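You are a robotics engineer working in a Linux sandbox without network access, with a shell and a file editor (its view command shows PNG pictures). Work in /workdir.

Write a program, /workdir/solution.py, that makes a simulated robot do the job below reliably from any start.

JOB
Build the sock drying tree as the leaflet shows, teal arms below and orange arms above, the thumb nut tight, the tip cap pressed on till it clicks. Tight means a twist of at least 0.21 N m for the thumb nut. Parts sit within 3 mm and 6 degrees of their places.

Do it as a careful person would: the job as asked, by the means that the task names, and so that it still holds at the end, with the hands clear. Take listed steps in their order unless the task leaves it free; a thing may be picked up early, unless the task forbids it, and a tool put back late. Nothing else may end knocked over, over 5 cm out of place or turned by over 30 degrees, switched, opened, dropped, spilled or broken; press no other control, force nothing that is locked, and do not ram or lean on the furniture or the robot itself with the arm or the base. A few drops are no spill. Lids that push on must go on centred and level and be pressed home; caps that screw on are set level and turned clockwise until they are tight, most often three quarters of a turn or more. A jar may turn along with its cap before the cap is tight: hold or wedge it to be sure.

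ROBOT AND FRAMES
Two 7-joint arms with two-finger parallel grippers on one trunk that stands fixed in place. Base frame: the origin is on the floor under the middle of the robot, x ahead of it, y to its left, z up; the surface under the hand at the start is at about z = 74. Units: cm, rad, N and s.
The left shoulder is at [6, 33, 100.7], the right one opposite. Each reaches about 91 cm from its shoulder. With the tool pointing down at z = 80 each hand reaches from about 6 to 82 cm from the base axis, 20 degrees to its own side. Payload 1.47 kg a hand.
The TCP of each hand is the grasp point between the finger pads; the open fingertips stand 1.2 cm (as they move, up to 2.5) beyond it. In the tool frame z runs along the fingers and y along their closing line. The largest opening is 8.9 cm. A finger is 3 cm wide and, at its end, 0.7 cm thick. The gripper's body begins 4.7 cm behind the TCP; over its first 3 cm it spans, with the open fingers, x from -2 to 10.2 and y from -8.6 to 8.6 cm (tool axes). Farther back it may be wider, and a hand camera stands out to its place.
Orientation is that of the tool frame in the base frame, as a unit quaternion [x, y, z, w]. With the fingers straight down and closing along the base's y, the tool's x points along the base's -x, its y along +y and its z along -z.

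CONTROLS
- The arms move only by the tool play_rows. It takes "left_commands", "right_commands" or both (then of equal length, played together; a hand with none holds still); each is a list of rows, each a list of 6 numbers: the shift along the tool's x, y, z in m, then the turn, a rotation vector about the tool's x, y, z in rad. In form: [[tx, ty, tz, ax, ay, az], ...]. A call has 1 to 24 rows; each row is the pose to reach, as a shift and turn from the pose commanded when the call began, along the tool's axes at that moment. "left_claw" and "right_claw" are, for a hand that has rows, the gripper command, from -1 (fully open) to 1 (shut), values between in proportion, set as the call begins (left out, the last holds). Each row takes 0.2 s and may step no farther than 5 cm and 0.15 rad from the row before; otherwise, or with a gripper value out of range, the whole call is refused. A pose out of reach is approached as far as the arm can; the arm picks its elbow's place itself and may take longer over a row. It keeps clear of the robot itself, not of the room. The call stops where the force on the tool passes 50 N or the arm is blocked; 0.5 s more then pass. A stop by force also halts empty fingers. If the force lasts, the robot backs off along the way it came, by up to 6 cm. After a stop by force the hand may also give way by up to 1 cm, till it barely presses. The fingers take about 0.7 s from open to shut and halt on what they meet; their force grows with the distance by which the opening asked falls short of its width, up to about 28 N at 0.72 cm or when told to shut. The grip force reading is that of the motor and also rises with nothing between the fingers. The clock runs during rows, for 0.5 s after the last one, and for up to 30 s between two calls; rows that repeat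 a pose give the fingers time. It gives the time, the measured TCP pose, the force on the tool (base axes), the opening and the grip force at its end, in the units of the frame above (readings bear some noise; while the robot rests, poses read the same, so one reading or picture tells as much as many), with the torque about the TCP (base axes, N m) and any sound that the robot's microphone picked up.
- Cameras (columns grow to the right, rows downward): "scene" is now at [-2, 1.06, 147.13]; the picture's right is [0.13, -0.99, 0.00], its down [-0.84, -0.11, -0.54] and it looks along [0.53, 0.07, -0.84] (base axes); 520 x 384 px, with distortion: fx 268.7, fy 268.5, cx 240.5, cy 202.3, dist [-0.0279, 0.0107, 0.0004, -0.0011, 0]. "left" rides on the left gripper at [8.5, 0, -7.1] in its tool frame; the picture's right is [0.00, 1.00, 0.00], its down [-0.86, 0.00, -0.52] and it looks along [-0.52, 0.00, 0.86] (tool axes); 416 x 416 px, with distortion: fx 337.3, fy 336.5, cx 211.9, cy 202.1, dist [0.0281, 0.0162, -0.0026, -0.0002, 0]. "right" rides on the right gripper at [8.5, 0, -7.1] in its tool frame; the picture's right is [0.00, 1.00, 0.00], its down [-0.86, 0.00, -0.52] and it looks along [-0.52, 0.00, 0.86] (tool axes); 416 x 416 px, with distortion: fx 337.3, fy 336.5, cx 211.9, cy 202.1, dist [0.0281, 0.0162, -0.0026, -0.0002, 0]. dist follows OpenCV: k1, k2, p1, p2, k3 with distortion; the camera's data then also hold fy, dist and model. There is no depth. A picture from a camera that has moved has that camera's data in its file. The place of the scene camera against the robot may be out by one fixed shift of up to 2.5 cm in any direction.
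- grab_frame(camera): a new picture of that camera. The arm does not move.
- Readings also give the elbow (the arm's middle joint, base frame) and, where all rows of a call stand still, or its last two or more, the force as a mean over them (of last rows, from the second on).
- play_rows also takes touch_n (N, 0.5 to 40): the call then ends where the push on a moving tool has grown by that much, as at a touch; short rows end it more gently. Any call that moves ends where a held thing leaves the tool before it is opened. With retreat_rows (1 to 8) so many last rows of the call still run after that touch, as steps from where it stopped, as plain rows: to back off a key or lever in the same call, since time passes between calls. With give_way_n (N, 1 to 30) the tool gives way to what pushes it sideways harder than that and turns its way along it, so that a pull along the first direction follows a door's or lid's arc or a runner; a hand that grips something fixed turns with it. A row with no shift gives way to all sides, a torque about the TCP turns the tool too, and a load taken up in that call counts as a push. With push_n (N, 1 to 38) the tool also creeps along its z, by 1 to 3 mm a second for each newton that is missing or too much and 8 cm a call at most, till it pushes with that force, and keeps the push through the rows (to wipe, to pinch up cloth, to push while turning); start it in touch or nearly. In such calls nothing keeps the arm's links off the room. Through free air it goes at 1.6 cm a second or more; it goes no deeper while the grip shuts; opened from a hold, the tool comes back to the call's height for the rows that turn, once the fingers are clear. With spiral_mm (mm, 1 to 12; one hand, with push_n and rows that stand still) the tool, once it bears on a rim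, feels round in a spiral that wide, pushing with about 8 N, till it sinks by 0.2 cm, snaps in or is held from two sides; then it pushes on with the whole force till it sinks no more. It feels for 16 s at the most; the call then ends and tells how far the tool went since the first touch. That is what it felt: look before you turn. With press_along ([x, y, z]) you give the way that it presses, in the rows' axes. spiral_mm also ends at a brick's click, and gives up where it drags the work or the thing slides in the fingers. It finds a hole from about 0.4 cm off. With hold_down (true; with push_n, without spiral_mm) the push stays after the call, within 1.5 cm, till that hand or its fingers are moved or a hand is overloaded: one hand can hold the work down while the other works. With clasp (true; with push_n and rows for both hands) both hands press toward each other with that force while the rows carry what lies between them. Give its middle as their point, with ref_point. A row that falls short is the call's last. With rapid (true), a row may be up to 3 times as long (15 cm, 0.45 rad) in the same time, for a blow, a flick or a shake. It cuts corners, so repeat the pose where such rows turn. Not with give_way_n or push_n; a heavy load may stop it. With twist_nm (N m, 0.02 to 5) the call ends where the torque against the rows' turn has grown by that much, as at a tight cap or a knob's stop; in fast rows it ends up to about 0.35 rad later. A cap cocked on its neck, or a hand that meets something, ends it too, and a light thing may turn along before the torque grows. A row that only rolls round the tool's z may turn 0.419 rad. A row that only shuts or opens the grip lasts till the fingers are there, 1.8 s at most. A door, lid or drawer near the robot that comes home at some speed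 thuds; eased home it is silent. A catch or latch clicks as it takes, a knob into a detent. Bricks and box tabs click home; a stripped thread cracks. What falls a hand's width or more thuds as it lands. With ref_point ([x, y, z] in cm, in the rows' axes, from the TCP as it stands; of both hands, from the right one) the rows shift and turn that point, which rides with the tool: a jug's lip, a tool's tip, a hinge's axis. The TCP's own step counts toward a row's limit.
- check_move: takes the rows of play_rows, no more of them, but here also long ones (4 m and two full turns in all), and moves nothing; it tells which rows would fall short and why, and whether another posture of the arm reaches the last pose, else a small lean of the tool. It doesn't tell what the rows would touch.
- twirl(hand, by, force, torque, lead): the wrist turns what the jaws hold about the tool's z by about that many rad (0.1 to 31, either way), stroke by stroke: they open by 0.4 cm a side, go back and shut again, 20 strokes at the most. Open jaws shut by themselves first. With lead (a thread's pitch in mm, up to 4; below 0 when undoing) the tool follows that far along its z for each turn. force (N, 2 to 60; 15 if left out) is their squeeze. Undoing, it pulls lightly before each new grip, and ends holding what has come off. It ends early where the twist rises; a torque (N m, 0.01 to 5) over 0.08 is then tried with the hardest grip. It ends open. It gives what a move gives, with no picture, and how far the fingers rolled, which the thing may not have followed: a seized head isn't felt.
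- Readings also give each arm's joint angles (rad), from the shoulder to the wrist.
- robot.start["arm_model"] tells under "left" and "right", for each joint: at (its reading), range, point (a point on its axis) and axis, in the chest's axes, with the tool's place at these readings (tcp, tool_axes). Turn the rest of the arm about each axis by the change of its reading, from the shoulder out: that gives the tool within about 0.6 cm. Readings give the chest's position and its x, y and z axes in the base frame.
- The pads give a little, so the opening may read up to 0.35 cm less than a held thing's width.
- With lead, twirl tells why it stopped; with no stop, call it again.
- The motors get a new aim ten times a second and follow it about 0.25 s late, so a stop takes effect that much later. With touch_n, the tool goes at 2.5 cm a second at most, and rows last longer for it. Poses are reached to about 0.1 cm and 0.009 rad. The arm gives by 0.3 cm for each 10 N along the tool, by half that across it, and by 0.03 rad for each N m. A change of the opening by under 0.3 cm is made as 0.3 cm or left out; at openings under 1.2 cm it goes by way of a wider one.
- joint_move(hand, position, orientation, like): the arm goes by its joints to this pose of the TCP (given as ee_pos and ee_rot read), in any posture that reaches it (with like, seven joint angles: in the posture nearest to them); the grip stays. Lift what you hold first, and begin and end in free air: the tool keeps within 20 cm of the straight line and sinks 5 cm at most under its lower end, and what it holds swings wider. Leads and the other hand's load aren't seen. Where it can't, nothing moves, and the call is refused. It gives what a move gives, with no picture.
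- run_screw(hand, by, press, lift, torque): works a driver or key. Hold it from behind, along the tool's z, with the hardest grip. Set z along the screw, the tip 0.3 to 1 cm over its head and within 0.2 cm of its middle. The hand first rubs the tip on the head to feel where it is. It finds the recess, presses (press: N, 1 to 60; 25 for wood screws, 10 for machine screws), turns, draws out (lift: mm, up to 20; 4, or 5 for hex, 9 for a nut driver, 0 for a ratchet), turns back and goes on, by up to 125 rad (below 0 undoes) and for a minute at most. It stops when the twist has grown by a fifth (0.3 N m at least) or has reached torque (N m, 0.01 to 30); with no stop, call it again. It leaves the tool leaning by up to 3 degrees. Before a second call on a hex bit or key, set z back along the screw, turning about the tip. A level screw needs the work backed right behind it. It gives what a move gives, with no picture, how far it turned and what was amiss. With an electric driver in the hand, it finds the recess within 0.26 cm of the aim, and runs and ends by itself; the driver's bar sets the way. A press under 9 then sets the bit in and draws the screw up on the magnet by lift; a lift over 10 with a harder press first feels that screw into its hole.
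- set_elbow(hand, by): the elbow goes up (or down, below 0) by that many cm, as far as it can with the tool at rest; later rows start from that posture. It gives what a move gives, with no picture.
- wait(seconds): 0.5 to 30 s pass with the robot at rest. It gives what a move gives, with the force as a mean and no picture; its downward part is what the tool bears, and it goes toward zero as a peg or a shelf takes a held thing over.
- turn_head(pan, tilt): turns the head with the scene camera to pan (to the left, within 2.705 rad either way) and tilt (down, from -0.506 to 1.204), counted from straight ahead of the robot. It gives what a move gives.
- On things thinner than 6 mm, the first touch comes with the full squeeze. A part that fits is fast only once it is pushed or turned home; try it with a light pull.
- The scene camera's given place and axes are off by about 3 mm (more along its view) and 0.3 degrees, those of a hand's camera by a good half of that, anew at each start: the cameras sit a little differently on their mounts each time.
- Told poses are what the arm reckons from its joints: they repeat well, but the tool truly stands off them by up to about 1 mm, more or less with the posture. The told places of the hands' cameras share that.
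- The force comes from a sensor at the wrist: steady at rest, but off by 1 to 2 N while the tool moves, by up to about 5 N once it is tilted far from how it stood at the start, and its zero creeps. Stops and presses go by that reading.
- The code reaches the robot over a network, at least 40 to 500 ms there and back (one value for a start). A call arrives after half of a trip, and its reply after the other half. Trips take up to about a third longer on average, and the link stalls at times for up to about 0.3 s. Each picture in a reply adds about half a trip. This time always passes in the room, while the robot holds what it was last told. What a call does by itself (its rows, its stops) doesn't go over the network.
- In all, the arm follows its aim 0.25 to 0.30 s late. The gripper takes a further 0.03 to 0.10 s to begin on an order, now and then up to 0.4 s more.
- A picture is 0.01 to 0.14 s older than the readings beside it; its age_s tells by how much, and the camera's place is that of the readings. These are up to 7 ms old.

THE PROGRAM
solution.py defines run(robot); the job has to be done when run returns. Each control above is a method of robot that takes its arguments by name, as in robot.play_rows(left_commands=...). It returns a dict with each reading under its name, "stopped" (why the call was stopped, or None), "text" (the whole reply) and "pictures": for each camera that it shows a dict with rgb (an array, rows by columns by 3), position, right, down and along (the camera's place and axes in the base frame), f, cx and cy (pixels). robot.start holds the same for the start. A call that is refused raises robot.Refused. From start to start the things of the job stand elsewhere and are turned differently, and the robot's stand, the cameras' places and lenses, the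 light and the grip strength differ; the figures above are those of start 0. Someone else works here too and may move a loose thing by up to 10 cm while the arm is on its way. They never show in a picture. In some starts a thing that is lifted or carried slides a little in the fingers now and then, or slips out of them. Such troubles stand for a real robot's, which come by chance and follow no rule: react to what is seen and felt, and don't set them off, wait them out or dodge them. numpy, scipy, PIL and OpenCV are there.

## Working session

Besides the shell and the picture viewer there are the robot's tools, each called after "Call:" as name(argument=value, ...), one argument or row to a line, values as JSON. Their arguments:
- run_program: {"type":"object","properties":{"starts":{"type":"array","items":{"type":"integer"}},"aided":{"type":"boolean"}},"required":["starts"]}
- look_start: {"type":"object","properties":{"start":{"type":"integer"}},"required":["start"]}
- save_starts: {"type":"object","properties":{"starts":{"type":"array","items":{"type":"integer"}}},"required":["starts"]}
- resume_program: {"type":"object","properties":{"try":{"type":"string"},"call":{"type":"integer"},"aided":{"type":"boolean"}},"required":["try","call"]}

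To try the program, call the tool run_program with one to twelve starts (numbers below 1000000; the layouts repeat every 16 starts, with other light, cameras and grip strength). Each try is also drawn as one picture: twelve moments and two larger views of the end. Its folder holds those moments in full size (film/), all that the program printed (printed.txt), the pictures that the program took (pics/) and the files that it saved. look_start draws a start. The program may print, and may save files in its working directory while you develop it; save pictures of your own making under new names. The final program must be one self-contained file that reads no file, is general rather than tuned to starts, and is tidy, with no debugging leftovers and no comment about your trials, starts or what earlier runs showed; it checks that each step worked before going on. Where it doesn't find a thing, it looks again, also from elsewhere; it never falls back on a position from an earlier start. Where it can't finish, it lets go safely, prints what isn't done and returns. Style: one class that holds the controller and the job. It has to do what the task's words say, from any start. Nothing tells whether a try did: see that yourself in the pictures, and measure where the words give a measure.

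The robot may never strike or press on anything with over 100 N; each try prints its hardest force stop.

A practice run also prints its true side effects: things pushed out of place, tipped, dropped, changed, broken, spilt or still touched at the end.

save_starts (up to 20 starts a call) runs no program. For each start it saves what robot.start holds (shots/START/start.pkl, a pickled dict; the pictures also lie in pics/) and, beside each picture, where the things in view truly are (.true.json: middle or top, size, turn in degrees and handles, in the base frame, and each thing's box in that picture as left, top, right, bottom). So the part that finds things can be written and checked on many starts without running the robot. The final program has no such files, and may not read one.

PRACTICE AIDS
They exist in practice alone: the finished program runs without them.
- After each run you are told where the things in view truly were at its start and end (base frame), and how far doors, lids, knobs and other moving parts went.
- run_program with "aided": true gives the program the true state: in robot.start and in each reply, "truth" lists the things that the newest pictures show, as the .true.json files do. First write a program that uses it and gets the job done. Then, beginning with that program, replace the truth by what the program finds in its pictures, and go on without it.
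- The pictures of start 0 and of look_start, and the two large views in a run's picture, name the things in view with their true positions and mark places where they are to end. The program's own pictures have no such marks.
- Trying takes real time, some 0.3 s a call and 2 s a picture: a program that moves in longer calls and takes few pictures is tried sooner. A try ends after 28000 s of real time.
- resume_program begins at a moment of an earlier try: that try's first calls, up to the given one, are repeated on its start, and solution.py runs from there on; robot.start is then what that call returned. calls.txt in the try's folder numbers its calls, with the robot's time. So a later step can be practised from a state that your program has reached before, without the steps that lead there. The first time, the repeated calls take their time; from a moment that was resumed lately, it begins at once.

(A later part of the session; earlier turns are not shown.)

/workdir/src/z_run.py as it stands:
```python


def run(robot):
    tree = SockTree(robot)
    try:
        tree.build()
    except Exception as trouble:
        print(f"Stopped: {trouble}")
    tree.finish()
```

View /workdir/v/a.png

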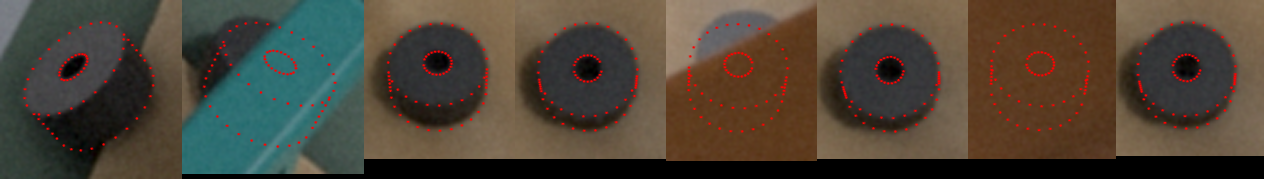

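```bash
cd /workdir; wc -l src/*.py mk.py dev.py e4.py; cat mk.py; cat dev.py; cat e4.py
```

```text
   397 src/a_geom.py
   390 src/b_vision.py
   305 src/c_motion.py
   142 src/d_setup.py
   354 src/e_job.py
   367 src/f_build.py
     9 src/z_run.py
     8 mk.py
    69 dev.py
    10 e4.py
  2051 total
import sys,glob
src=''.join(open(f).read() for f in sorted(glob.glob('/workdir/src/[a-y]_*.py')))
open('/workdir/core.py','w').write(src)
if len(sys.argv)>1:
    out=src+'\n'+open('/workdir/dev.py').read()+'\n'+open(sys.argv[1]).read()
else: out=src+open('/workdir/src/z_run.py').read()
open('/workdir/solution.py','w').write(out)
compile(out,'solution.py','exec')
import pickle,time
np.set_printoptions(suppress=True,precision=2,linewidth=220)
T0=time.time()
class Dev(SockTree):
    n=0; truth=[]; SAVE=True
    def look(s,camera,tag=''):
        g=s.robot.grab_frame; box={}
        class R:
            def grab_frame(_,camera): box['r']=g(camera=camera); return box['r']
        rb=s.robot; s.robot=R()
        try: v=SockTree.look(s,camera)
        finally: s.robot=rb
        s.truth=box['r'].get('truth') or []
        if s.SAVE:
            p=dict(box['r']['pictures'][camera]); p.update(fitted=len(s.fitted()),held=s.held.get(camera) and (s.held[camera].name,s.held[camera].grip),stand=s.stand,truth=s.truth,hand=v.hand,white=s.white.get(camera),frame=v.frame,fingers=v.fingers,tool=getattr(v,'tool',None),t=s.reply['t'])
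            pickle.dump(p,open(f'{s.n:03d}_{camera}{tag}.pkl','wb'))
        v.n=s.n; s.n+=1
        return v
    def rep(s,h,tag):
        l=s.reply; print(tag,l['t'],l[h+'_ee_pos'],'F',l[h+'_contact_force'],'T',l[h+'_wrist_torque'],'gap',l[h+'_finger_gap'],l[h+'_finger_force'],(l['stopped'] or '')[:110],[x for x in l['text'].split('\n') if not x.startswith(('left_','right_','chest','head','t:','left joints','right joints','stopped'))])
    def note(s,tag,**k):
        def f(n,v):
            if n in('step','change','error'): v=np.array(v)*[1,1,1,57.3,57.3,57.3]
            if n=='text': return v[v.find('short:'):][:260]
            if isinstance(v,str): return v[20:90] if len(v)>30 else v
            if isinstance(v,(tuple,list,np.ndarray)): return '['+' '.join(f'{float(x):.2f}'.rstrip('0').rstrip('.') for x in v)+']'
            return f'{v:.2f}' if isinstance(v,float) else str(v)
        print(f' {time.time()-T0:.0f}/{time.process_time():.0f}',tag,' '.join(f'{n}={f(n,v)}' for n,v in k.items()))
    def send(s,hand,steps,gap=None,**o):
        ok=SockTree.send(s,hand,steps,gap,**o)
        if not ok and not {'touch_n','push_n','twist_nm'}&set(o): print('   PLAY failed',hand,s.robot.k,(s.reply['stopped'] or 'short')[:150],s.tool(hand)[:3,3],'gap',s.gap(hand))
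        for x in s.reply['text'].split('\n'):
            if x.startswith('heard'): print('  ',x,s.robot.k)
        return ok
    def travel(s,hand,goal):
        t=time.process_time(); ok=SockTree.travel(s,hand,goal)
        if time.process_time()-t>3: print('   slow travel',ok,round(time.process_time()-t),goal[:3,3])
        return ok
    def add(s,name):
        p=SockTree.add(s,name); show(s,p); print(f'== {len(s.fitted())} t={s.reply["t"]} calls={s.robot.k}')
        try: save(s,str(len(s.fitted())))
        except Exception as e: print(e)
        return p
    def tr(s,name):
        for t in s.truth:
            if name in t['name']: print('   truth',t['name'],t['centre'],t['yaw'],t['tilt'])
class Counter:
    def __init__(s,r): s.r=r; s.k=0; s.start=r.start; s.Refused=r.Refused
    def __getattr__(s,name):
        f=getattr(s.r,name)
        def g(**kw):
            s.k+=1; return f(**kw)
        return g
def save(s,tag):
    d={k:v for k,v in s.__dict__.items() if k!='robot'}; d['reply']={k:v for k,v in s.reply.items() if k!='pictures'}
    pickle.dump((s.robot.k,d),open(f'state_{tag}.pk','wb'))
def restore(robot,f):
    s=Dev.__new__(Dev); k,d=pickle.load(open(f,'rb')); s.__dict__.update(d); s.robot=Counter(robot); s.robot.k=k
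    for p in s.parts: p.shape=SHAPES[p.name]
    return s
def dstep(a,b): return step_between(a,b)*[1,1,1,57.3,57.3,57.3]
def show(s,p):
    sh=p.shape; c=apply(p.pose,[sh.length/2-.31,0,-.94]) if sh.kind=='arm' else p.pose[:3,3]
    T=[t for t in s.truth if all(w in t['name'] for w in p.name.split())]
    t=min(T,key=lambda t:np.linalg.norm(c-t['centre'])) if T else None
    print('   ',p.name,c,'yaw %.1f tilt %.1f'%(math.degrees(math.atan2(p.pose[1,0],p.pose[0,0])),math.degrees(math.acos(min(1,abs(p.pose[2,2]))))),'| truth',t and (t['centre'],t['yaw'],t['tilt']))
def tree(s):
    for t in s.truth:
        if abs(t['centre'][0]-s.stand[0,3])<12 and abs(t['centre'][1]-s.stand[1,3])<12 and t['centre'][2]>80: print('  ',t['name'],np.array(t['centre'])-s.stand[:3,3]*[1,1,0],t['yaw'],t['tilt'])
import traceback,sys,io
def run(robot):
    log=open('log.txt','w',buffering=1); out=sys.stdout; sys.stdout=log
    s=Dev(Counter(robot)); err=''
    try: s.build()
    except Exception: err=traceback.format_exc(); print(err)
    try:
        s.follow_stand('left' if s.aim['left'][1,3]<40 else 'right'); tree(s)
    except Exception: print(traceback.format_exc())
    sys.stdout=out; s.finish(); print(err[-300:],f'real {time.time()-T0:.0f} cpu {time.process_time():.0f} twist {s.twist_borne:.2f}')
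```

```bash
cd /workdir; cat src/a_geom.py
```

```text
"""Builds the sock drying tree with two arms.

Lengths are in cm and poses are 4 x 4 matrices in the base frame. The parts are
found by their colours, measured by fitting their edges in the hand cameras'
pictures, and carried along paths that are checked against a model of the table.
"""
import functools
import itertools
import math
from types import SimpleNamespace as Record

import cv2
import numpy as np
from scipy.spatial.transform import Rotation

X, Y, Z = np.eye(3)
DOWN = np.diag([-1.0, 1.0, -1.0])
SIDE = {"left": 1, "right": -1}
OTHER = {"left": "right", "right": "left"}
TABLE_TOP, BOARD_TOP = 74.0, 75.2
WIDEST = 8.89


# ---------------------------------------------------------------- geometry

def unit(v):
    v = np.asarray(v, float)
    return v / (np.linalg.norm(v, axis=-1, keepdims=True) + 1e-12)


def turn(axis, degrees):
    return cv2.Rodrigues(np.asarray(axis, float) * math.radians(degrees))[0]


def pose(position=(0, 0, 0), rotation=None):
    t = np.eye(4)
    t[:3, 3] = position
    if rotation is not None:
        t[:3, :3] = rotation
    return t


def spin(axis, degrees):
    return pose(rotation=turn(axis, degrees))


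def heading_of(t):
    return math.degrees(math.atan2(t[1, 0], t[0, 0]))


def inverse(t):
    return pose(-t[:3, :3].T @ t[:3, 3], t[:3, :3].T)


def apply(t, points):
    return np.asarray(points) @ t[:3, :3].T + t[:3, 3]


def step_pose(step):
    """The pose that a shift and a rotation vector stand for."""
    return pose(step[:3], cv2.Rodrigues(np.asarray(step[3:], float))[0])


def step_between(a, b):
    """The shift and rotation vector that lead from pose a to pose b, in a's axes."""
    d = inverse(a) @ b
    return np.concatenate([d[:3, 3], Rotation.from_matrix(d[:3, :3]).as_rotvec()])


def as_rows(steps):
    """The steps in metres, with turns that go on smoothly past half a turn."""
    rows = np.array(steps, float) / [100, 100, 100, 1, 1, 1]
    for before, row in zip(rows[:, 3:], rows[1:, 3:]):
        if np.linalg.norm(row - before) > math.pi:
            row -= 2 * math.pi * unit(row)
    return rows.tolist()


def apart(a, b):
    """The distance and the angle in degrees between two poses."""
    step = step_between(a, b)
    return np.linalg.norm(step[:3]), math.degrees(np.linalg.norm(step[3:]))


def sits_at(t, seat):
    distance, angle = apart(seat, t)
    return distance < 0.45 and angle < 12


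def straight(a, b, pace):
    """Poses on the straight way from a to b, at most pace apart."""
    step = step_between(a, b)
    count = max(1, math.ceil(max(np.linalg.norm(step[:3]) / pace, np.linalg.norm(step[3:]) / 0.13)))
    return [a @ step_pose(step * k / count) for k in range(1, count + 1)]


def block(low, high):
    return Record(round=False, frame=pose(np.add(low, high) / 2), half=np.subtract(high, low) / 2)


def drum(radius, bottom, top):
    return Record(round=True, frame=pose(Z * (bottom + top) / 2), half=np.array([radius, radius, (top - bottom) / 2]))


def placed(solids, t):
    return [Record(round=s.round, frame=t @ s.frame, half=s.half) for s in solids]


def rod(a, b, radius):
    """A drum from point a to point b."""
    axis = unit(b - a)
    side = unit(np.cross(axis, X if abs(axis[0]) < 0.9 else Y))
    return placed([drum(radius, 0, np.linalg.norm(b - a))], pose(a, np.array([side, np.cross(axis, side), axis]).T))[0]


def balls_in(low, high, radius):
    """Balls (x, y, z, radius) that fill a box."""
    spans = [np.linspace(a + radius, b - radius, 1 + math.ceil(max(0, b - a - 2 * radius - 1e-6) / (1.3 * radius)))
             for a, b in zip(low, high)]
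    return np.array([[*centre, radius] for centre in itertools.product(*spans)])


def moved(balls, t):
    return np.hstack([apply(t, balls[:, :3]), balls[:, 3:]])


def stack(solids):
    return Record(frames=np.array([s.frame for s in solids]), half=np.array([s.half for s in solids]),
                  round=np.array([s.round for s in solids]))


def clearance(balls, world):
    """The least gap between the balls and a stack of solids, or 5 if it is more."""
    centres, reach = world.frames[:, :3, 3], np.einsum("mij,mj->mi", np.abs(world.frames[:, :3, :3]), world.half) + 5
    low, high = (balls[:, :3] - balls[:, 3:]).min(0), (balls[:, :3] + balls[:, 3:]).max(0)
    near = ((centres + reach > low) & (centres - reach < high)).all(1)
    q = np.abs((balls[:, :3] - centres[near, None]) @ world.frames[near, :3, :3])
    drums = world.round[near]
    q[drums, :, 0] = np.hypot(q[drums, :, 0], q[drums, :, 1])
    q[drums, :, 1] = 0
    q -= world.half[near, None]
    gaps = np.linalg.norm(np.maximum(q, 0), axis=2) + np.minimum(q.max(2), 0) - balls[:, 3]
    return gaps.min(initial=5.0)


def hidden(points, eye, solids):
    """Tells for each point whether a solid stands between it and the eye."""
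    out = np.zeros(len(points), bool)
    for s in solids:
        back = inverse(s.frame)
        p = apply(back, points)
        d = apply(back, eye) - p + 1e-9
        first, second = (-s.half - p) / d, (s.half - p) / d
        near, far = np.minimum(first, second), np.maximum(first, second)
        if s.round:
            a, b = (d[:, :2] ** 2).sum(1), (p[:, :2] * d[:, :2]).sum(1)
            root = np.sqrt(np.maximum(b * b - a * ((p[:, :2] ** 2).sum(1) - s.half[0] ** 2), 0))
            near[:, :2], far[:, :2] = ((-b - root) / a)[:, None], ((-b + root) / a)[:, None]
        out |= np.maximum(near.max(1), 0) < np.minimum(far.min(1), 1) - 1e-4
    return out


# ------------------------------------------------------------------ shapes
# An edge is a row of: point, tangent, the normals of its two faces, bevel.
# A profile is a row of: radius, height and the normal's two parts, on a turned surface.

def segment(p, q, a, b, bevel=0.0):
    p, q = np.asarray(p, float), np.asarray(q, float)
    count = max(8 if bevel else 4, round(np.linalg.norm(q - p) / 0.3))
    s = (np.arange(count)[:, None] + 0.9) / (count + 0.8)
    return np.hstack([p + s * (q - p), np.tile([*unit(q - p), *a, *b, bevel], (count, 1))])


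def ring(radius, z, up, side=1):
    count = max(24, round(radius * 18))
    out = np.array([[math.cos(a), math.sin(a), 0] for a in np.arange(count) * 2 * math.pi / count])
    return np.hstack([out * radius + Z * z, np.cross(Z, out), np.tile(Z * up, (count, 1)), out * side, np.zeros((count, 1))])


def box_edges(low, high, bevel=0.0, skip=None):
    """The edges of a box, without those of the face skip = (axis, sign)."""
    ends = {-1: np.add(low, bevel), 1: np.subtract(high, bevel)}
    rows = []
    for (i, j, k), sj, sk in itertools.product(((0, 1, 2), (1, 0, 2), (2, 0, 1)), (-1, 1), (-1, 1)):
        if skip not in ((j, sj), (k, sk)):
            p = ends[-1].copy()
            p[j], p[k] = ends[sj][j], ends[sk][k]
            q = p.copy()
            q[i] = ends[1][i]
            rows.append(segment(p, q, np.eye(3)[k] * sk, np.eye(3)[j] * sj, bevel))
    return np.vstack(rows)


def square_rim(centre, width, degrees, up):
    rows = []
    for k in range(4):
        out, along = turn(Z, degrees + 90 * k)[:, :2].T * width / 2
        rows.append(segment(centre + out - along, centre + out + along, Z * up, -unit(out)))
    return np.vstack(rows)


def wall(radius, bottom, top):
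    return np.array([[radius, z, 1, 0] for z in np.linspace(bottom, top, 4 + round((top - bottom) * 3))[1:-1]])


def turned_shape(kind, colour, radius, height, edges, profile=None):
    h = height / 2
    r = min(radius, h, 0.7)
    balls = balls_in([-radius, -radius, -h], [radius, radius, h], r)
    balls[:, :2] *= np.minimum(1, (radius - r) / (np.hypot(balls[:, 0], balls[:, 1]) + 1e-9))[:, None]
    return Record(kind=kind, colour=colour, width=2 * radius, height=height, edges=np.vstack(edges), balls=balls,
                  profile=wall(radius, -h, h) if profile is None else profile, solids=[drum(radius, -h, h)])


def tube_shape(kind, colour, radius, bore, height):
    edges = [ring(r, up * height / 2, up, side) for r, side in ((radius, 1), (bore, -1)) for up in (1, -1)]
    return turned_shape(kind, colour, radius, height, edges)


def hub_shape(colour, socket_turn):
    edges = []
    for up in (1, -1):
        edges += [ring(2.9, up * 0.8, up), square_rim(Z * up * 0.8, 1.27, 0, up)]
        edges += [square_rim(turn(Z, socket_turn + 90 * k) @ [2.0, 0, up * 0.8], 0.85, socket_turn, up) for k in range(4)]
    shape = turned_shape("hub", colour, 2.9, 1.6, edges)
    shape.sockets = [spin(Z, socket_turn + 90 * k) @ pose([2.0, 0, 0.8]) for k in range(4)]
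    return shape


def cap_shape():
    dome = [[math.cos(a), 0.4 + 0.65 * math.sin(a), 0.65 * math.cos(a), math.sin(a)] for a in np.radians(np.arange(4, 90, 6))]
    edges = [ring(1.0, -1.05, -1), ring(0.42, -1.05, -1, -1)]
    return turned_shape("cap", "yellow", 1.0, 2.1, edges, np.vstack([wall(1.0, -1.05, 0.4), dome]))


def arm_shape(colour, length, clips):
    """An arm: the origin is where the peg meets the bar, x runs along the bar and z is up."""
    bar, peg = ([-0.38, -0.5, 0], [length - 0.38, 0.5, 0.81]), ([-0.38, -0.38, -1.4], [0.38, 0.38, 0])
    prongs = [([x - 0.55, -0.3, -2.7], [x + 0.55, 0.3, 0]) for x in clips]
    return Record(kind="arm", colour=colour, width=1.0, length=length, clips=clips, profile=np.zeros((0, 4)),
                  edges=np.vstack([box_edges(*bar, 0.1), box_edges(*peg, skip=(2, 1))]),
                  solids=[block(np.add(bar[0], 0.04), np.subtract(bar[1], 0.04))] + [block(*b) for b in [peg] + prongs],
                  balls=np.vstack([balls_in(*bar, 0.4), balls_in(*peg, 0.38)] + [balls_in(*b, 0.3) for b in prongs]))


def stand_shape():
    """The foot with its pole: the origin is on the board, under the pole."""
    pole = [-0.59, -0.59, 2.95], [0.59, 0.59, SHOULDER]
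    rim = [s for a in range(0, 360, 18) for s in placed([block([8.0, -1.33, 0], [8.4, 1.33, 2.2])], spin(Z, a))]
    return Record(kind="stand", profile=wall(0.38, SHOULDER, POLE_TOP - 0.3),
                  edges=np.vstack([ring(8.42, 2.25, 1), ring(8.03, 2.25, 1, -1), box_edges(*pole, skip=(2, -1)), ring(0.29, POLE_TOP, 1)]),
                  solids=[drum(8.4, 0, TRAY_FLOOR), *rim, drum(1.77, 0, 2.95), block(*pole), drum(0.3, SHOULDER, POLE_TOP - 0.05)])


def leaflet_shape():
    """The leaflet on its easel: the origin is the middle of its lower edge."""
    lean = spin(Y, 30)
    corners, front = apply(lean, [[0, -21, 0], [0, 21, 0], [0, 21, 30], [0, -21, 30]]), -lean[:3, 0]
    sides = [segment(p, q, front, unit(0.05 * unit((p + q) / 2 - corners.mean(0)) - front)) for p, q in zip(corners, np.roll(corners, 1, 0))]
    return Record(edges=np.vstack(sides)[::3], profile=np.zeros((0, 4)), lean=lean,
                  solids=placed([block([0.1, -20.9, 0.1], [0.6, 20.9, 29.9])], lean) + [block([0.2, -21.5, -0.5], [14, 21.5, -0.1])])


def board_solids():
    """The table and the work board with its racks, from the middle of the foot."""
    solids = [block([-80, -120, -10], [80, 120, TABLE_TOP - BOARD_TOP]), block([-16, -39, -5], [14, 39, 0])]
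    solids += [block([-14.5, y - 0.3, 0], [3, y + 0.3, 3.25]) for y in (30.85, 20.6, -20.6, -27.85)]
    for side in (1, -1):
        solids += placed([drum(0.7, 0, 1.5)], pose([9.5, side * 17, 0])) + placed([drum(1.9, 0, 0.8)], pose([9.45, side * 24.5, 0]))
    return solids


TRAY_FLOOR, SHOULDER, POLE_TOP = 1.0, 21.5, 24.35
# The walls to the right of the table and behind it, from the middle of the foot, with room to spare.
WALLS = [block([-120, -100, -75], [90, -64, 120]), block([54, -100, -75], [90, 120, 120])]
STAND, LEAFLET = stand_shape(), leaflet_shape()
SHAPES = {
    "long spacer": tube_shape("spacer", "white", 1.4, 0.9, 7.5),
    "short spacer": tube_shape("spacer", "white", 1.4, 0.9, 5.0),
    "teal hub": hub_shape("teal", 0),
    "orange hub": hub_shape("orange", 45),
    "teal arm": arm_shape("teal", 12.75, (4.0, 7.3, 10.6)),
    "orange arm": arm_shape("orange", 9.75, (4.0, 7.6)),
    "lock disc": tube_shape("disc", "grey", 2.8, 0.9, 0.6),
    "thumb nut": tube_shape("nut", "black", 1.5, 0.425, 1.4),
    "tip cap": cap_shape(),
}
STEPS = ["long spacer", "teal hub", *["teal arm"] * 4, "lock disc", "short spacer",
         "orange hub", *["orange arm"] * 4, "lock disc", "thumb nut", "tip cap"]
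LEVELS = [2.95, 10.45, *[12.1] * 4, 13.0, 13.6, 18.6, *[20.2] * 4, 21.15, 21.7, 23.45]
THREAD_LENGTH, THREAD_PITCH = 0.7, 0.125
TIGHT = 0.21
NUT_GAP = 4.2
# Degrees by which the nut takes the upper arms along: till it is snug, and from there till it is tight.
EARLY_DRAG, LATE_DRAG = 1.2, 0.5

# Spots to look at, from the middle of the foot: x, y, and the heading and slant of the view.
INNER_SPOTS = [(4, 3, 130, 35), (-8, 5, 40, 30)]
OUTER_SPOTS = [(9, 14, 180, 14), (7, 35, 180, 14), (-3, 33, 135, 14), (-7, 27, 60, 14)]


# ----------------------------------------------------------------- gripper

def fingertip(gap):
    """How far the fingertips stand beyond the TCP at this opening."""
    return math.sqrt(5.5 ** 2 - (gap / 2 - 0.9) ** 2) - 3.0


def finger_boxes(gap):
    """The lower and upper corners of the boxes that the fingers fill, in the tool frame."""
    tip, boxes = fingertip(gap), []
    for half_width, thickness, start, end in ((1.5, 0.7, 1.2, 0), (1.5, 1.5, 4.5, 1), (1.3, 2.8, 6.5, 4), (1.3, 4.2, 9.5, 5.5)):
        for a, b in ((gap / 2, gap / 2 + thickness), (-gap / 2 - thickness, -gap / 2)):
            boxes.append(([-half_width, a, tip - start], [half_width, b, tip - end]))
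    return boxes


# The gripper's body and camera: boxes in the tool frame, each with the radius of its corners.
BODY = [([-2.3, -4.8, -7], [2.3, 4.8, -4.7], 1.0), ([-3.2, -5, -10], [3.2, 5, -6.2], 1.5), ([-3.9, -5, -17], [3.9, 5, -9], 2.5),
        ([-5.7, -2.5, -12], [-2, 2.5, -8.2], 1.0), ([6.8, -2, -10], [10.6, 2, -5.8], 1.0), ([3, -1.5, -13], [9.5, 1.5, -8.5], 1.5)]
BODY_BALLS = np.vstack([balls_in(*box) for box in BODY])


def hand_solids(gap):
    """The gripper with its camera and the wrist as solids in the tool frame."""
    return [block(*box[:2]) for box in finger_boxes(gap) + BODY] + [drum(6, -33, -17)]


@functools.lru_cache(maxsize=64)
def hand_balls(gap):
    """The gripper with its camera as balls in the tool frame."""
    corners = [[x, y * side, fingertip(gap), 0] for x in (-1.5, 1.5) for y in (gap / 2, gap / 2 + 0.6) for side in (1, -1)]
    fingers = [balls_in(low, high, min(high[1] - low[1], 2.6) / 2) for low, high in finger_boxes(gap)]
    return np.vstack([corners, *fingers, BODY_BALLS])


def strain(posture):
    """A cost that grows as the wrist nears the end of its roll and as the arm stretches."""
    return 0.1 * abs(posture[6]) + 3 * max(0, abs(posture[6]) - 2.4) + 0.5 * max(0, 1.2 - posture[3])


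def handy(hand, heading):
    """The heading or its opposite, whichever the hand looks from more easily."""
    return heading if math.cos(math.radians(heading - SIDE[hand] * 60)) > 0 else heading + 180


def staleness(part, hand, tool):
    """A cost that grows with each earlier try at the part by this hand, the more so the more alike it was."""
    differences = [apart(tool, tried) for used, tried in part.misses if used == hand]
    return sum(0.3 + 0.5 * (distance < 0.6) + 0.6 * (angle < 25) for distance, angle in differences)


def grasps(shape):
    """Ways to hold the shape: the tool's pose in the shape's frame, the width and a cost.

    A rough grasp is good enough to move the thing, but not to fit it.
    """
    ways = []

    def add(spot, rotation, width, aside, depth, cost, rough=False):
        tool = pose(spot, rotation) @ pose([-aside, 0, depth - fingertip(width)])
        ways.append(Record(tool=tool, pinch=pose(spot, rotation), width=width, cost=cost, rough=rough))

    def add_rough(spot, rotation, lean, width, cost):
        """For things that lie flat: the fingers' lowest corners reach just below the spot."""
        sine, cosine = math.sin(math.radians(lean)), math.cos(math.radians(lean))
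        for drop in (0.7, 0.38, 0.18):
            for aside in [drop * sine - 1.5 * np.sign(lean)] if lean else [0, 1, -1]:
                add(spot, rotation, width, aside, drop * cosine, cost + abs(lean) / 60 + 0.3 * abs(aside) + 0.3 / drop, rough=True)

    if shape.kind == "arm":
        end = shape.length - 0.38
        for heading, lean in itertools.product((0, 180), range(-75, 76, 15)):
            rotation = turn(Z, heading) @ turn(Y, lean) @ DOWN
            for x, depth in itertools.product(np.arange(-1, end + 1, 0.5), (1.6, 1.0, 0.6)):
                cost = 0.25 * max(x, 6 - x) + abs(lean) / 60 + 0.8 / depth
                add([x, 0, 0.4], rotation, 1.0, 0, depth, cost, rough=not 3 <= x < end - 1 or abs(lean) > 45)
            for x in np.arange(end - 1, 0, -1.5):
                add_rough([x, 0, 0.3], turn(X, 180) @ rotation, lean, 1.0, 0.25 * (end - x))
            for side in (turn(X, 90), turn(X, -90)):
                add_rough([0, 0, -0.3], side @ rotation, lean, 2.2, 2.5)
                add_rough([end - 0.5, 0, 0.4], side @ rotation, lean, 0.8, 3.0)
                for x in shape.clips:
                    add_rough([x, 0, -0.95], side @ rotation, lean, 3.5, 0.25 * (end - x))
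                    add_rough([x, 0, -1.6], side @ turn(Z, 90) @ rotation, lean, 1.1, 4 + 0.25 * (end - x))
        return ways
    if shape.kind == "cap":
        for heading, lean, side in itertools.product(range(0, 360, 15), range(90, 181, 15), (1, -1)):
            add(-Z * (0.5 if lean > 90 else 1.0), turn(Z, heading) @ turn(Y, side * lean) @ DOWN, shape.width, 0, 0.3, 6 + 4 * (lean > 150), rough=True)
    spots = {"spacer": (shape.height / 2 - 1.0, 0), "cap": (-0.2,)}.get(shape.kind, (0,))
    for (k, z), heading, lean in itertools.product(enumerate(spots), range(0, 360, 15), range(-90, 91, 15)):
        rotation = turn(Z, heading) @ turn(Y, lean) @ DOWN
        for depth, aside in itertools.product((1.2, 0.9, 0.6, 0.4, 0.18), {0, -0.8 * np.sign(lean)}):
            add(Z * z, rotation, shape.width, aside, depth, abs(lean) / 30 + 0.6 / depth + 0.3 * k + 0.3 * abs(aside))
        if 0 < abs(lean) < 90:
            add_rough(Z * z, rotation, lean, shape.width, 3)
    return ways
```

```bash
cd /workdir; cat src/b_vision.py
```

```text
# ------------------------------------------------------------------ vision

def make_view(picture):
    axes = np.array([picture[key] for key in ("right", "down", "along")], float).T
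    told = pose(picture["position"], Rotation.from_matrix(axes).as_matrix())
    return Record(told=told, frame=told, focus=np.array([picture["f"], picture.get("fy", picture["f"])]),
                  centre=np.array([picture["cx"], picture["cy"]]), bend=np.array(picture.get("dist", np.zeros(5)), float),
                  image=cv2.GaussianBlur(np.asarray(picture["rgb"], np.float32), (0, 0), 0.6), fingers=[], load=[], hand=None)


def project(view, points):
    q = apply(inverse(view.frame), points)
    depth = np.maximum(q[..., 2], 0.5)
    x, y = q[..., 0] / depth, q[..., 1] / depth
    k1, k2, p1, p2, k3 = view.bend
    r2 = np.minimum(x * x + y * y, 2.0)
    gain = 1 + r2 * (k1 + r2 * (k2 + r2 * k3))
    bent = [x * gain + 2 * p1 * x * y + p2 * (r2 + 2 * x * x), y * gain + 2 * p2 * x * y + p1 * (r2 + 2 * y * y)]
    return np.stack(bent, -1) * view.focus + view.centre


def sight_lines(view, pixels):
    matrix = np.array([[view.focus[0], 0, view.centre[0]], [0, view.focus[1], view.centre[1]], [0, 0, 1]])
    flat = cv2.undistortPoints(np.asarray(pixels, float).reshape(-1, 1, 2), matrix, view.bend)[:, 0]
    return unit(np.hstack([flat, np.ones((len(flat), 1))]) @ view.frame[:3, :3].T)


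def on_level(view, pixels, z):
    """The points at height z that the pixels show."""
    lines, eye = sight_lines(view, pixels), view.frame[:3, 3]
    return eye + lines * (z - eye[2]) / np.minimum(lines[:, 2:], -1e-3)


def inside(view, pixels, border=0):
    return ((pixels > border) & (pixels < np.array(view.image.shape[1::-1]) - 1 - border)).all(-1)


def sample(image, pixels):
    pixels = pixels.astype(np.float32)
    return cv2.remap(image, pixels[..., 0], pixels[..., 1], cv2.INTER_CUBIC, borderMode=cv2.BORDER_REPLICATE)


def contour(shape, eye):
    """The shape's edges and limbs that the eye sees: points, tangents, outward normals, and which are outline."""
    p, tangent, a, b, bevel = np.split(shape.edges, [3, 6, 9, 12], axis=1)
    sight = unit(eye - p)
    facing_a, facing_b = (a * sight).sum(1), (b * sight).sum(1)
    outline = facing_a * facing_b < 0
    normal = unit(np.cross(tangent, sight))
    normal *= np.where((normal * np.where(outline[:, None], a + b, b)).sum(1) < 0, -1, 1)[:, None]
    p = p + bevel * np.where(outline[:, None], normal, unit(a + b))
    keep = outline | ((facing_a > 0.1) & (facing_b > 0.1) & (bevel[:, 0] == 0))
    keep &= np.abs((tangent * sight).sum(1)) < 0.93
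    keep[keep] = ~hidden((p + 0.06 * unit(a + b))[keep], eye, shape.solids)
    pieces = [[column[keep] for column in (p, tangent, normal, outline)]]
    r, z, nr, nz = shape.profile.T
    cosine = (r * nr + (z - eye[2]) * nz) / (nr * max(math.hypot(eye[0], eye[1]), 1e-6))
    ok = np.abs(cosine) < 1
    for sign in (-1, 1):
        angle = math.atan2(eye[1], eye[0]) + sign * np.arccos(cosine[ok])
        out = np.stack([np.cos(angle), np.sin(angle), 0 * angle], 1)
        q, m = out * r[ok, None] + Z * z[ok, None], out * nr[ok, None] + Z * nz[ok, None]
        pieces.append([q, unit(np.cross(m, eye - q)), m, np.ones(len(q), bool)])
    return [np.concatenate(column) for column in zip(*pieces)]


def expected_edges(view, shape, t, screens):
    """Where the picture should show the edges of the shape at pose t."""
    eye = view.frame[:3, 3]
    p, tangent, out, outline = contour(shape, apply(inverse(t), eye))
    pixels = project(view, apply(t, p))
    along = unit(project(view, apply(t, p + 0.01 * tangent)) - pixels)
    normal = along[:, ::-1] * [1, -1]
    normal *= np.sign(((project(view, apply(t, p + 0.01 * out)) - pixels) * normal).sum(1))[:, None]
    ok = inside(view, pixels, 4)
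    ok[ok] = ~hidden(apply(t, p[ok]), eye, [*view.fingers, *view.load, *screens])
    return Record(points=p[ok], pixels=pixels[ok], along=along[ok], normal=normal[ok], outline=outline[ok])


def find_edges(view, shape, t, reach, screens):
    """Adds to the expected edges how far off, in pixels, the picture's edges lie, and how clear they are."""
    e = expected_edges(view, shape, t, screens)
    e.offset = e.weight = np.zeros(0)
    if len(e.points):
        s = np.arange(-reach - 1, reach + 1.1, 0.5)
        line = e.pixels[:, None] + s[None, :, None] * e.normal[:, None]
        profile = sum(sample(view.image, line + k * e.along[:, None]) for k in (-1, 0, 1)) / 3
        slope = np.linalg.norm(profile[:, 2:] - profile[:, :-2], axis=2)
        peaks = (slope[:, 1:-1] >= slope[:, 2:]) & (slope[:, 1:-1] > slope[:, :-2])
        score = peaks * slope[:, 1:-1] * np.exp(-(s[2:-2] / reach) ** 2)
        k, rows = score.argmax(1) + 1, np.arange(len(score))
        before, top, after = slope[rows, k - 1], slope[rows, k], slope[rows, k + 1]
        e.weight = np.clip((top - 2) / 8, 0, 1) * (score.max(1) > 0)
        e.offset = np.where(e.weight > 0, s[k + 1] + 0.25 * (before - after) / np.minimum(before - 2 * top + after, -1e-9), 0)
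    return e


def fit(views, shape, guess, spread, reaches=(6, 4, 3, 2, 1.5), screens=(), mount_spread=(1e-6, 1e-6), about=None):
    """Fits the shape's edges to the views.

    spread tells how far the guess may be off (cm, degrees), along and about its own axes or those of the pose about.
    mount_spread tells the same of the views' camera on its mount, which is then fitted too.
    """
    spread = np.concatenate([spread[:3], np.radians(spread[3:]), [mount_spread[0]] * 3, [math.radians(mount_spread[1])] * 3,
                             [0.025] * 3 * len(views)])
    about = guess if about is None else about
    x, frames, local = np.zeros(len(spread)), [v.frame for v in views], np.linalg.solve(about, guess)
    for reach in reaches:
        axes = about @ step_pose(x[:6])
        t = axes @ local
        rows, found = [], []
        for k, (view, frame) in enumerate(zip(views, frames)):
            shift = slice(12 + 3 * k, 15 + 3 * k)
            view.frame = pose(x[shift]) @ frame @ step_pose(x[6:12])
            e = find_edges(view, shape, t, reach, screens)
            world = apply(t, e.points)
            slope = np.stack([((project(view, world + 0.01 * axis) - e.pixels) * e.normal).sum(1) / 0.01 for axis in (X, Y, Z)], 1)
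            own, seen = slope @ axes[:3, :3], slope @ view.frame[:3, :3]
            row = np.zeros((len(world), len(x)))
            row[:, :12] = np.hstack([own, np.cross(apply(local, e.points), own), -seen,
                                     -np.cross(apply(inverse(view.frame), world), seen)])
            row[:, shift] = -slope
            e.tolerance = np.maximum(0.7, 0.03 * view.focus[0] / np.linalg.norm(world - view.frame[:3, 3], axis=1))
            rows.append(row)
            found.append(e)
            view.frame = frame
        jacobian = np.vstack(rows)
        offset, weight, tolerance = (np.concatenate([getattr(e, key) for e in found]) for key in ("offset", "weight", "tolerance"))
        change = np.zeros(len(x))
        for scale in (reach / 1.5, reach / 3, reach / 5, reach / 5):
            trust = weight / (1 + ((offset - jacobian @ change) / scale) ** 2) / max(0.6, reach / 3) ** 2
            normal = jacobian.T @ (jacobian * trust[:, None]) + np.diag(spread ** -2)
            change = np.linalg.solve(normal, jacobian.T @ (trust * offset) - x / spread ** 2)
        x += change
    agree = (weight > 0.15) & (np.abs(offset - jacobian @ change) < tolerance)
    return Record(pose=about @ step_pose(x[:6]) @ local, mount=step_pose(x[6:12]), count=len(agree),
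                  match=agree.sum() / max(len(agree), 1), error=np.sqrt(np.diag(np.linalg.inv(normal))[:6]))


def best_fit(views, shape, guesses, spread, screens=(), about=None):
    """The best of the fits that start from the few most promising guesses."""
    def promise(t):
        edges = [find_edges(view, shape, t, 5, screens) for view in views]
        return sum((e.weight / (1 + (e.offset / 2.5) ** 2)).sum() for e in edges) / (10 + sum(len(e.weight) for e in edges))

    starts = [guesses[0], *sorted(guesses[1:], key=promise)[-4:]]
    results = [fit(views, shape, t, spread, (8, 6, 4, 3, 2, 1.5), screens, about=about) for t in starts]
    return max(results, key=lambda result: result.match + 0.04 * (result is results[0]))


def find_foot(view):
    """The rough place of the foot, a grey disc on the wooden board, or None."""
    xs, ys = np.arange(15, 80, 0.5), np.arange(-45, 45, 0.5)
    grid = np.stack([*np.meshgrid(xs, ys, indexing="ij"), np.full((len(xs), len(ys)), BOARD_TOP + 1.5)], -1)
    pixels = project(view, grid)
    colour = np.log(sample(view.image, pixels).clip(0) + 5)
    warmth = (colour[..., 0] - colour[..., 2]) * inside(view, pixels)
    radius = np.hypot(*np.mgrid[-13:13.1:0.5, -13:13.1:0.5])
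    disc, around = radius < 8, (radius > 9) & (radius < 12.5)
    score = cv2.filter2D(warmth, -1, around / around.sum() - disc / disc.sum(), borderType=cv2.BORDER_REPLICATE)
    best = np.unravel_index(score.argmax(), score.shape)
    return np.array([*grid[best][:2], BOARD_TOP]) if score[best] > 0.25 else None


# Each tint is a stretch in the plane of log(red / green) and log(blue / green).
TINTS = {"teal": ((-1.4, 0.0), (-0.36, 0.03)), "table": ((-0.33, -0.14), (-0.2, -0.2)), "neutral": ((-0.05, 0.08), (0.05, -0.07)),
         "wood": ((0.05, -0.3), (0.34, -0.5)), "orange": ((0.52, -0.5), (0.7, -1.2)), "yellow": ((0.18, -0.8), (0.27, -1.4))}
CUBE = np.array(list(itertools.product((-1, 1), repeat=3)))
CAN = np.array([[math.cos(a), math.sin(a), z] for a in np.arange(20) * math.pi / 10 for z in (-1, 1)])


def sort_colours(view, white):
    """Gives the view a mask for each colour."""
    colour = np.log((cv2.GaussianBlur(view.image, (0, 0), 0.6) + 1) / (white + 1)).astype(np.float32)
    tint, light = colour[..., [0, 2]] - colour[..., 1:2], colour.mean(-1)
    distances = []
    for a, b in np.array(list(TINTS.values()), np.float32):
        along = (((tint - a) @ (b - a)) / ((b - a) @ (b - a))).clip(0, 1)
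        distances.append(((tint - a - along[..., None] * (b - a)) ** 2).sum(-1))
    nearest = np.argmin(distances, 0)
    view.masks = {name: nearest == k for k, name in enumerate(TINTS)}
    red, blue, glare = tint[..., 0], tint[..., 1], light > -0.6
    view.masks["orange"] |= glare & (red > 0.22) & (red + blue > 0.11)
    view.masks["teal"] |= glare & (red < -0.17) & (blue > 0.2 * red)
    neutral = view.masks["neutral"]
    view.masks.update(white=neutral & (light > -1.1), grey=neutral & (light > -1.5), black=neutral & (light < -0.55))


def silhouette(view, solids, grow=0.0):
    mask = np.zeros(view.image.shape[:2], np.uint8)
    for s in solids:
        pixels = project(view, apply(s.frame, (CAN if s.round else CUBE) * (s.half + grow)))
        cv2.fillConvexPoly(mask, cv2.convexHull(np.round(pixels * 8).astype(np.int32)), 1, shift=3)
    return mask > 0


def evidence(view, colour, screens):
    """An image that is 1 where the colour shows, -1 where another does, and 0 where known things stand."""
    return np.where(view.masks[colour], 1, -1).astype(np.int8) * ~silhouette(view, [*view.fingers, *view.load, *screens], 0.15)


def votes(views, images, points):
    """The sum of the evidence for each point, and the number of views that see it."""
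    total, count = np.zeros((2, *points.shape[:-1]), np.float32)
    for view, image in zip(views, images):
        pixels = project(view, points)
        ok = inside(view, pixels)
        column, row = np.round(pixels[ok]).astype(int).T
        total[ok] += image[row, column]
        count[ok] += image[row, column] != 0
    return total, count


def coverage(views, images, shape, t):
    """How much of the shape's outline is filled with its colour, how much is seen (cm2), and how much colour lies around."""
    filled = seen = spilt = around = 1e-6
    for view, image in zip(views, images):
        area = (np.linalg.norm(t[:3, 3] - view.frame[:3, 3]) / view.focus[0]) ** 2
        solids = placed(shape.solids, t)
        body, whole = silhouette(view, solids[:2], -0.06), silhouette(view, solids, 0.15)
        rim, clips = image[silhouette(view, solids[:2], 0.6) & ~whole], image[whole & ~body]
        filled += area * ((image[body] > 0).sum() + 0.25 * (clips > 0).sum())
        seen += area * ((image[body] != 0).sum() + 0.1 * (clips != 0).sum())
        spilt, around = spilt + area * (rim > 0).sum(), around + area * (rim != 0).sum()
    return filled / seen, seen, spilt / around


def floor_plan(views, images, low, high, floor):
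    """Seen from above between two corners: the places, and how surely the colour stands on the floor at each."""
    xs, ys, zs = np.arange(low[0], high[0], 0.4), np.arange(low[1], high[1], 0.4), floor + np.arange(0.5, 5.6, 0.6)
    grid = np.stack(np.meshgrid(xs, ys, zs, indexing="ij"), -1).astype(np.float32)
    total, count = votes(views, images, grid)
    return grid[:, :, 0, :2], (total / (count + 0.6)).max(2).clip(0)


def footprints(places, plan, length, width, count):
    """The likeliest middles and headings of a bar in the plan, or of a disc if it has no length."""
    reach = round((max(length, width) / 2 + 1.2) / 0.4)
    u, v = np.mgrid[-reach:reach + 1, -reach:reach + 1] * 0.4
    headings, scores = np.arange(0, 180, 5 if length else 180), []
    for a in np.radians(headings):
        along, across = np.abs(u * math.cos(a) + v * math.sin(a)), np.abs(v * math.cos(a) - u * math.sin(a))
        outside = np.maximum(along - length / 2, across - width / 2) if length else np.hypot(u, v) - width / 2
        body, rim = (0.5 - outside / 0.4).clip(0, 1), (outside > 0.4) & (outside < 1.2)
        scores.append(cv2.filter2D(plan, -1, body / body.sum() - 0.8 * rim / rim.sum(), borderType=cv2.BORDER_CONSTANT))
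    best, heading, found = np.max(scores, 0), headings[np.argmax(scores, 0)], []
    while len(found) < count and best.max() > 0.15:
        cell = np.unravel_index(best.argmax(), best.shape)
        found.append((places[cell], heading[cell]))
        best[np.linalg.norm(places - places[cell], axis=2) < 2.0] = 0
    return found


def look_alikes(shape):
    """Turns of the shape that leave its outline much the same."""
    if shape.kind == "arm":
        middle = pose([shape.length / 2 - 0.38, 0, 0.4])
        return [middle @ spin(Z, a) @ spin(X, b) @ inverse(middle) for a in (0, 180) for b in (0, 90, 180, 270)]
    if shape.kind == "hub":
        return [spin(Z, a) for a in range(0, 90, 15)]
    if shape.kind == "cap":
        return [np.eye(4), spin(X, 180)] + [spin(Z, a) @ spin(X, 90) for a in range(0, 360, 45)]
    return [np.eye(4)]


def resting_poses(shape, floor, places, plan):
    """For each likely place in the plan, the poses in which the shape may rest there."""
    if shape.kind == "arm":
        ways = [pose([0.38 - shape.length / 2, 0, -0.4]) @ change for change in look_alikes(shape)]
        for place, heading in footprints(places, plan, shape.length, 1.1, 3):
            yield [pose([*place, z], turn(Z, heading) @ turn(Y, pitch)) @ way
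                   for z in floor + np.arange(0.5, 5.6, 0.4) for pitch in range(-42, 43, 7) for way in ways]
        return
    leans = [np.eye(3)] + [turn(turn(Z, a) @ X, lean) for lean in (14, 25, 37) for a in range(0, 360, 45)]
    for place, _ in footprints(places, plan, 0, shape.width, 3):
        yield [pose([*place, floor + z + shape.height / 2], lean) for z in (0, 0.7, 1.2, 2.0, 2.8)
               for lean in (leans if shape.height < 2 else leans[:1])]
    if shape.height > 1:
        for place, heading in footprints(places, plan, shape.height, shape.width, 2):
            yield [pose([*place, floor + z + shape.width / 2], turn(Z, heading) @ turn(Y, 90)) for z in (0, 1.2, 2.4)]


def likelihood(views, images, shape, t, ground):
    """Near 1 if the shape at pose t matches its colour in the views and rests on the ground."""
    filled, seen, spilt = coverage(views, images, shape, t)
    gap = clearance(moved(shape.balls, t), ground)
    sunk, afloat, overturned = np.clip(-gap - 0.3, 0, 0.8), np.clip(gap - 0.3, 0, 0.5), t[2, 2] < -0.7
    return (filled - spilt) * min(1, seen / 2) - 0.5 * sunk - 0.3 * afloat - 0.08 * overturned


def peg_shows(view, shape, t, screens):
    """Above 0 if the view shows the bar's own tint where an arm at pose t has its peg, below 0 if it shows the background."""
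    eye = view.frame[:3, 3]
    facing = unit(apply(inverse(t @ shape.solids[0].frame), eye))[1]
    side, screens = np.sign(facing), [*view.fingers, *view.load, *screens, *placed(shape.solids[:1], t)]

    def tints(xs, y, zs, more=()):
        points = apply(t, list(itertools.product(xs, [side * y], zs)))
        pixels = project(view, points)
        return unit(sample(view.image, pixels[None])[0] + 3)[inside(view, pixels, 2) & ~hidden(points, eye, [*screens, *more])]

    flank = tints(np.linspace(0, shape.length - 0.8, 40), 0.5, [0.3])
    peg = tints([-0.2, 0, 0.2], 0.2, np.linspace(-0.3, -1.2, 7))
    around = tints(np.linspace(-1.1, 0.8, 9), 0.2, np.linspace(-0.3, -2.3, 9), placed([block([-0.55, -0.55, -1.6], [0.55, 0.55, 0])], t))
    if abs(facing) < 0.25 or min(len(flank), len(around)) < 6:
        return 0.0
    contrast = np.median(flank, 0) - np.median(around, 0)
    strength = contrast @ contrast + 1e-9
    alike = ((peg - np.median(around, 0)) @ contrast / strength).clip(0, 1)
    return (alike - 0.4).sum() / (len(peg) + 3) * strength / (strength + 0.0025)


def best_views(views, images, points, count=5):
    """The few views that show the points best, from different sides."""
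    total = [votes([view], [image], points)[1].mean() for view, image in zip(views, images)]
    lines = np.array([view.frame[:3, 3] - points.mean(0) for view in views])
    worth, chosen = np.array(total) / np.linalg.norm(lines, axis=1), []
    while len(chosen) < count and worth.max() > 0:
        chosen.append(worth.argmax())
        worth = worth * np.linalg.norm(unit(lines) - unit(lines[chosen[-1]]), axis=1).clip(0, 0.6)
    return [views[k] for k in chosen], [images[k] for k in chosen]


def search(views, shape, low, high, floor, screens, ground):
    """The best fit of the shape between two corners and just over the floor's height, or None if nothing looks like it.

    The fit is sure if it matches well and, for an arm, shows at which end the peg is.
    """
    all_images = [evidence(view, shape.colour, screens) for view in views]
    core, found = shape.balls[shape.balls[:, 3] > 0.8 * shape.balls[:, 3].max(), :3], []

    def judge(guess, spread, reaches):
        result = fit(near, shape, guess, spread, reaches, screens)
        result.score = likelihood(near, images, shape, result.pose, ground) + 0.5 * result.match
        result.sure = result.score > 1.1
        return result

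    for guesses in resting_poses(shape, floor, *floor_plan(views, all_images, low, high, floor)):
        total, count = votes(views, all_images, np.array([apply(t, core) for t in guesses]))
        guesses = [guesses[k] for k in np.argsort(-total.sum(1) / (count.sum(1) + len(core)))[:50]]
        near, images = best_views(views, all_images, apply(guesses[0], core))
        if not near:
            continue
        guesses.sort(key=lambda t: -likelihood(near, images, shape, t, ground))
        starts = guesses[:2] + [t for t in guesses[2:] if t[2, 2] > 0.999][:1]
        rough = max((judge(t, [0.5, 0.5, 0.5, 6, 6, 6], (7, 5, 3, 2)) for t in starts), key=lambda r: r.score)
        if rough.score > 0.4:
            found += [judge(rough.pose @ change, [0.3, 0.3, 0.3, 6, 6, 10], (4, 3, 2, 1.5)) for change in look_alikes(shape)]
        if any(result.score > 1.2 for result in found):
            break
    best = max((result for result in found if result.score > 0.8), key=lambda r: r.score, default=None)
    if best is None or shape.kind != "arm":
        return best
    near, images = best_views(views, all_images, apply(best.pose, core))
    found = [judge(t @ pose(X * shift), [0.3, 0.3, 0.3, 6, 6, 10], (4, 3, 2, 1.5))
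             for t in (best.pose, best.pose @ pose(X * (shape.length - 0.76), turn(Z, 180))) for shift in (0, -0.4, 0.4, -0.8, 0.8, -1.2, 1.2)]
    for result in found:
        peg = sum(peg_shows(view, shape, result.pose, screens) for view in near)
        result.score, result.sure = result.score + 0.3 * peg, result.sure and peg > 0.15
    return max(found, key=lambda r: r.score)


def settled(shape, t):
    """The pose, made level if it is that of an arm that seems to lean a little or to hold its clips in the air: its roll is hard to see."""
    roll, bar = math.degrees(math.atan2(t[2, 1], t[2, 2])), shape.solids[0].frame
    if shape.kind == "arm" and (abs(roll) < 18 or 90 < abs(roll) < 105):
        return t @ bar @ spin(X, 90 * round(roll / 90) - roll) @ inverse(bar)
    return t


def find_leaflet(views, foot, screens):
    """The leaflet's pose, found by where it covers the table behind the board."""
    images = [evidence(view, "table", screens) for view in views]
    heights, widths = np.arange(2, 16, 2), np.linspace(-20, 20, 15)
    within, without = ([[0, y, -rim] for y in widths] + [[0, side * (21 + rim), z] for side in (1, -1) for z in heights] for rim in (-1, 1))
    points = apply(LEAFLET.lean, within + without)
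    guesses = [pose([foot[0] + x, foot[1] + y, TABLE_TOP + 0.48], turn(Z, a))
               for x in range(17, 29) for y in range(-18, 19) for a in range(-12, 13, 3)]
    total = votes(views, images, np.array([apply(t, points) for t in guesses]))[0]
    guess = guesses[(total[:, len(within):].sum(1) - total[:, :len(within)].sum(1)).argmax()]
    return fit(views, LEAFLET, guess, [1, 1, 0.05, 0.05, 0.05, 2], (10, 6, 4, 2), screens).pose


def tray_white(views, stand):
    """The colour in which these views show the foot's grey tray."""
    points = apply(stand, [turn(Z, a) @ [5, 0, 1] for a in range(0, 360, 10)])
    colours = [sample(view.image, pixels[None])[0][inside(view, pixels)] for view in views for pixels in [project(view, points)]]
    return np.median(np.vstack(colours), 0)
```

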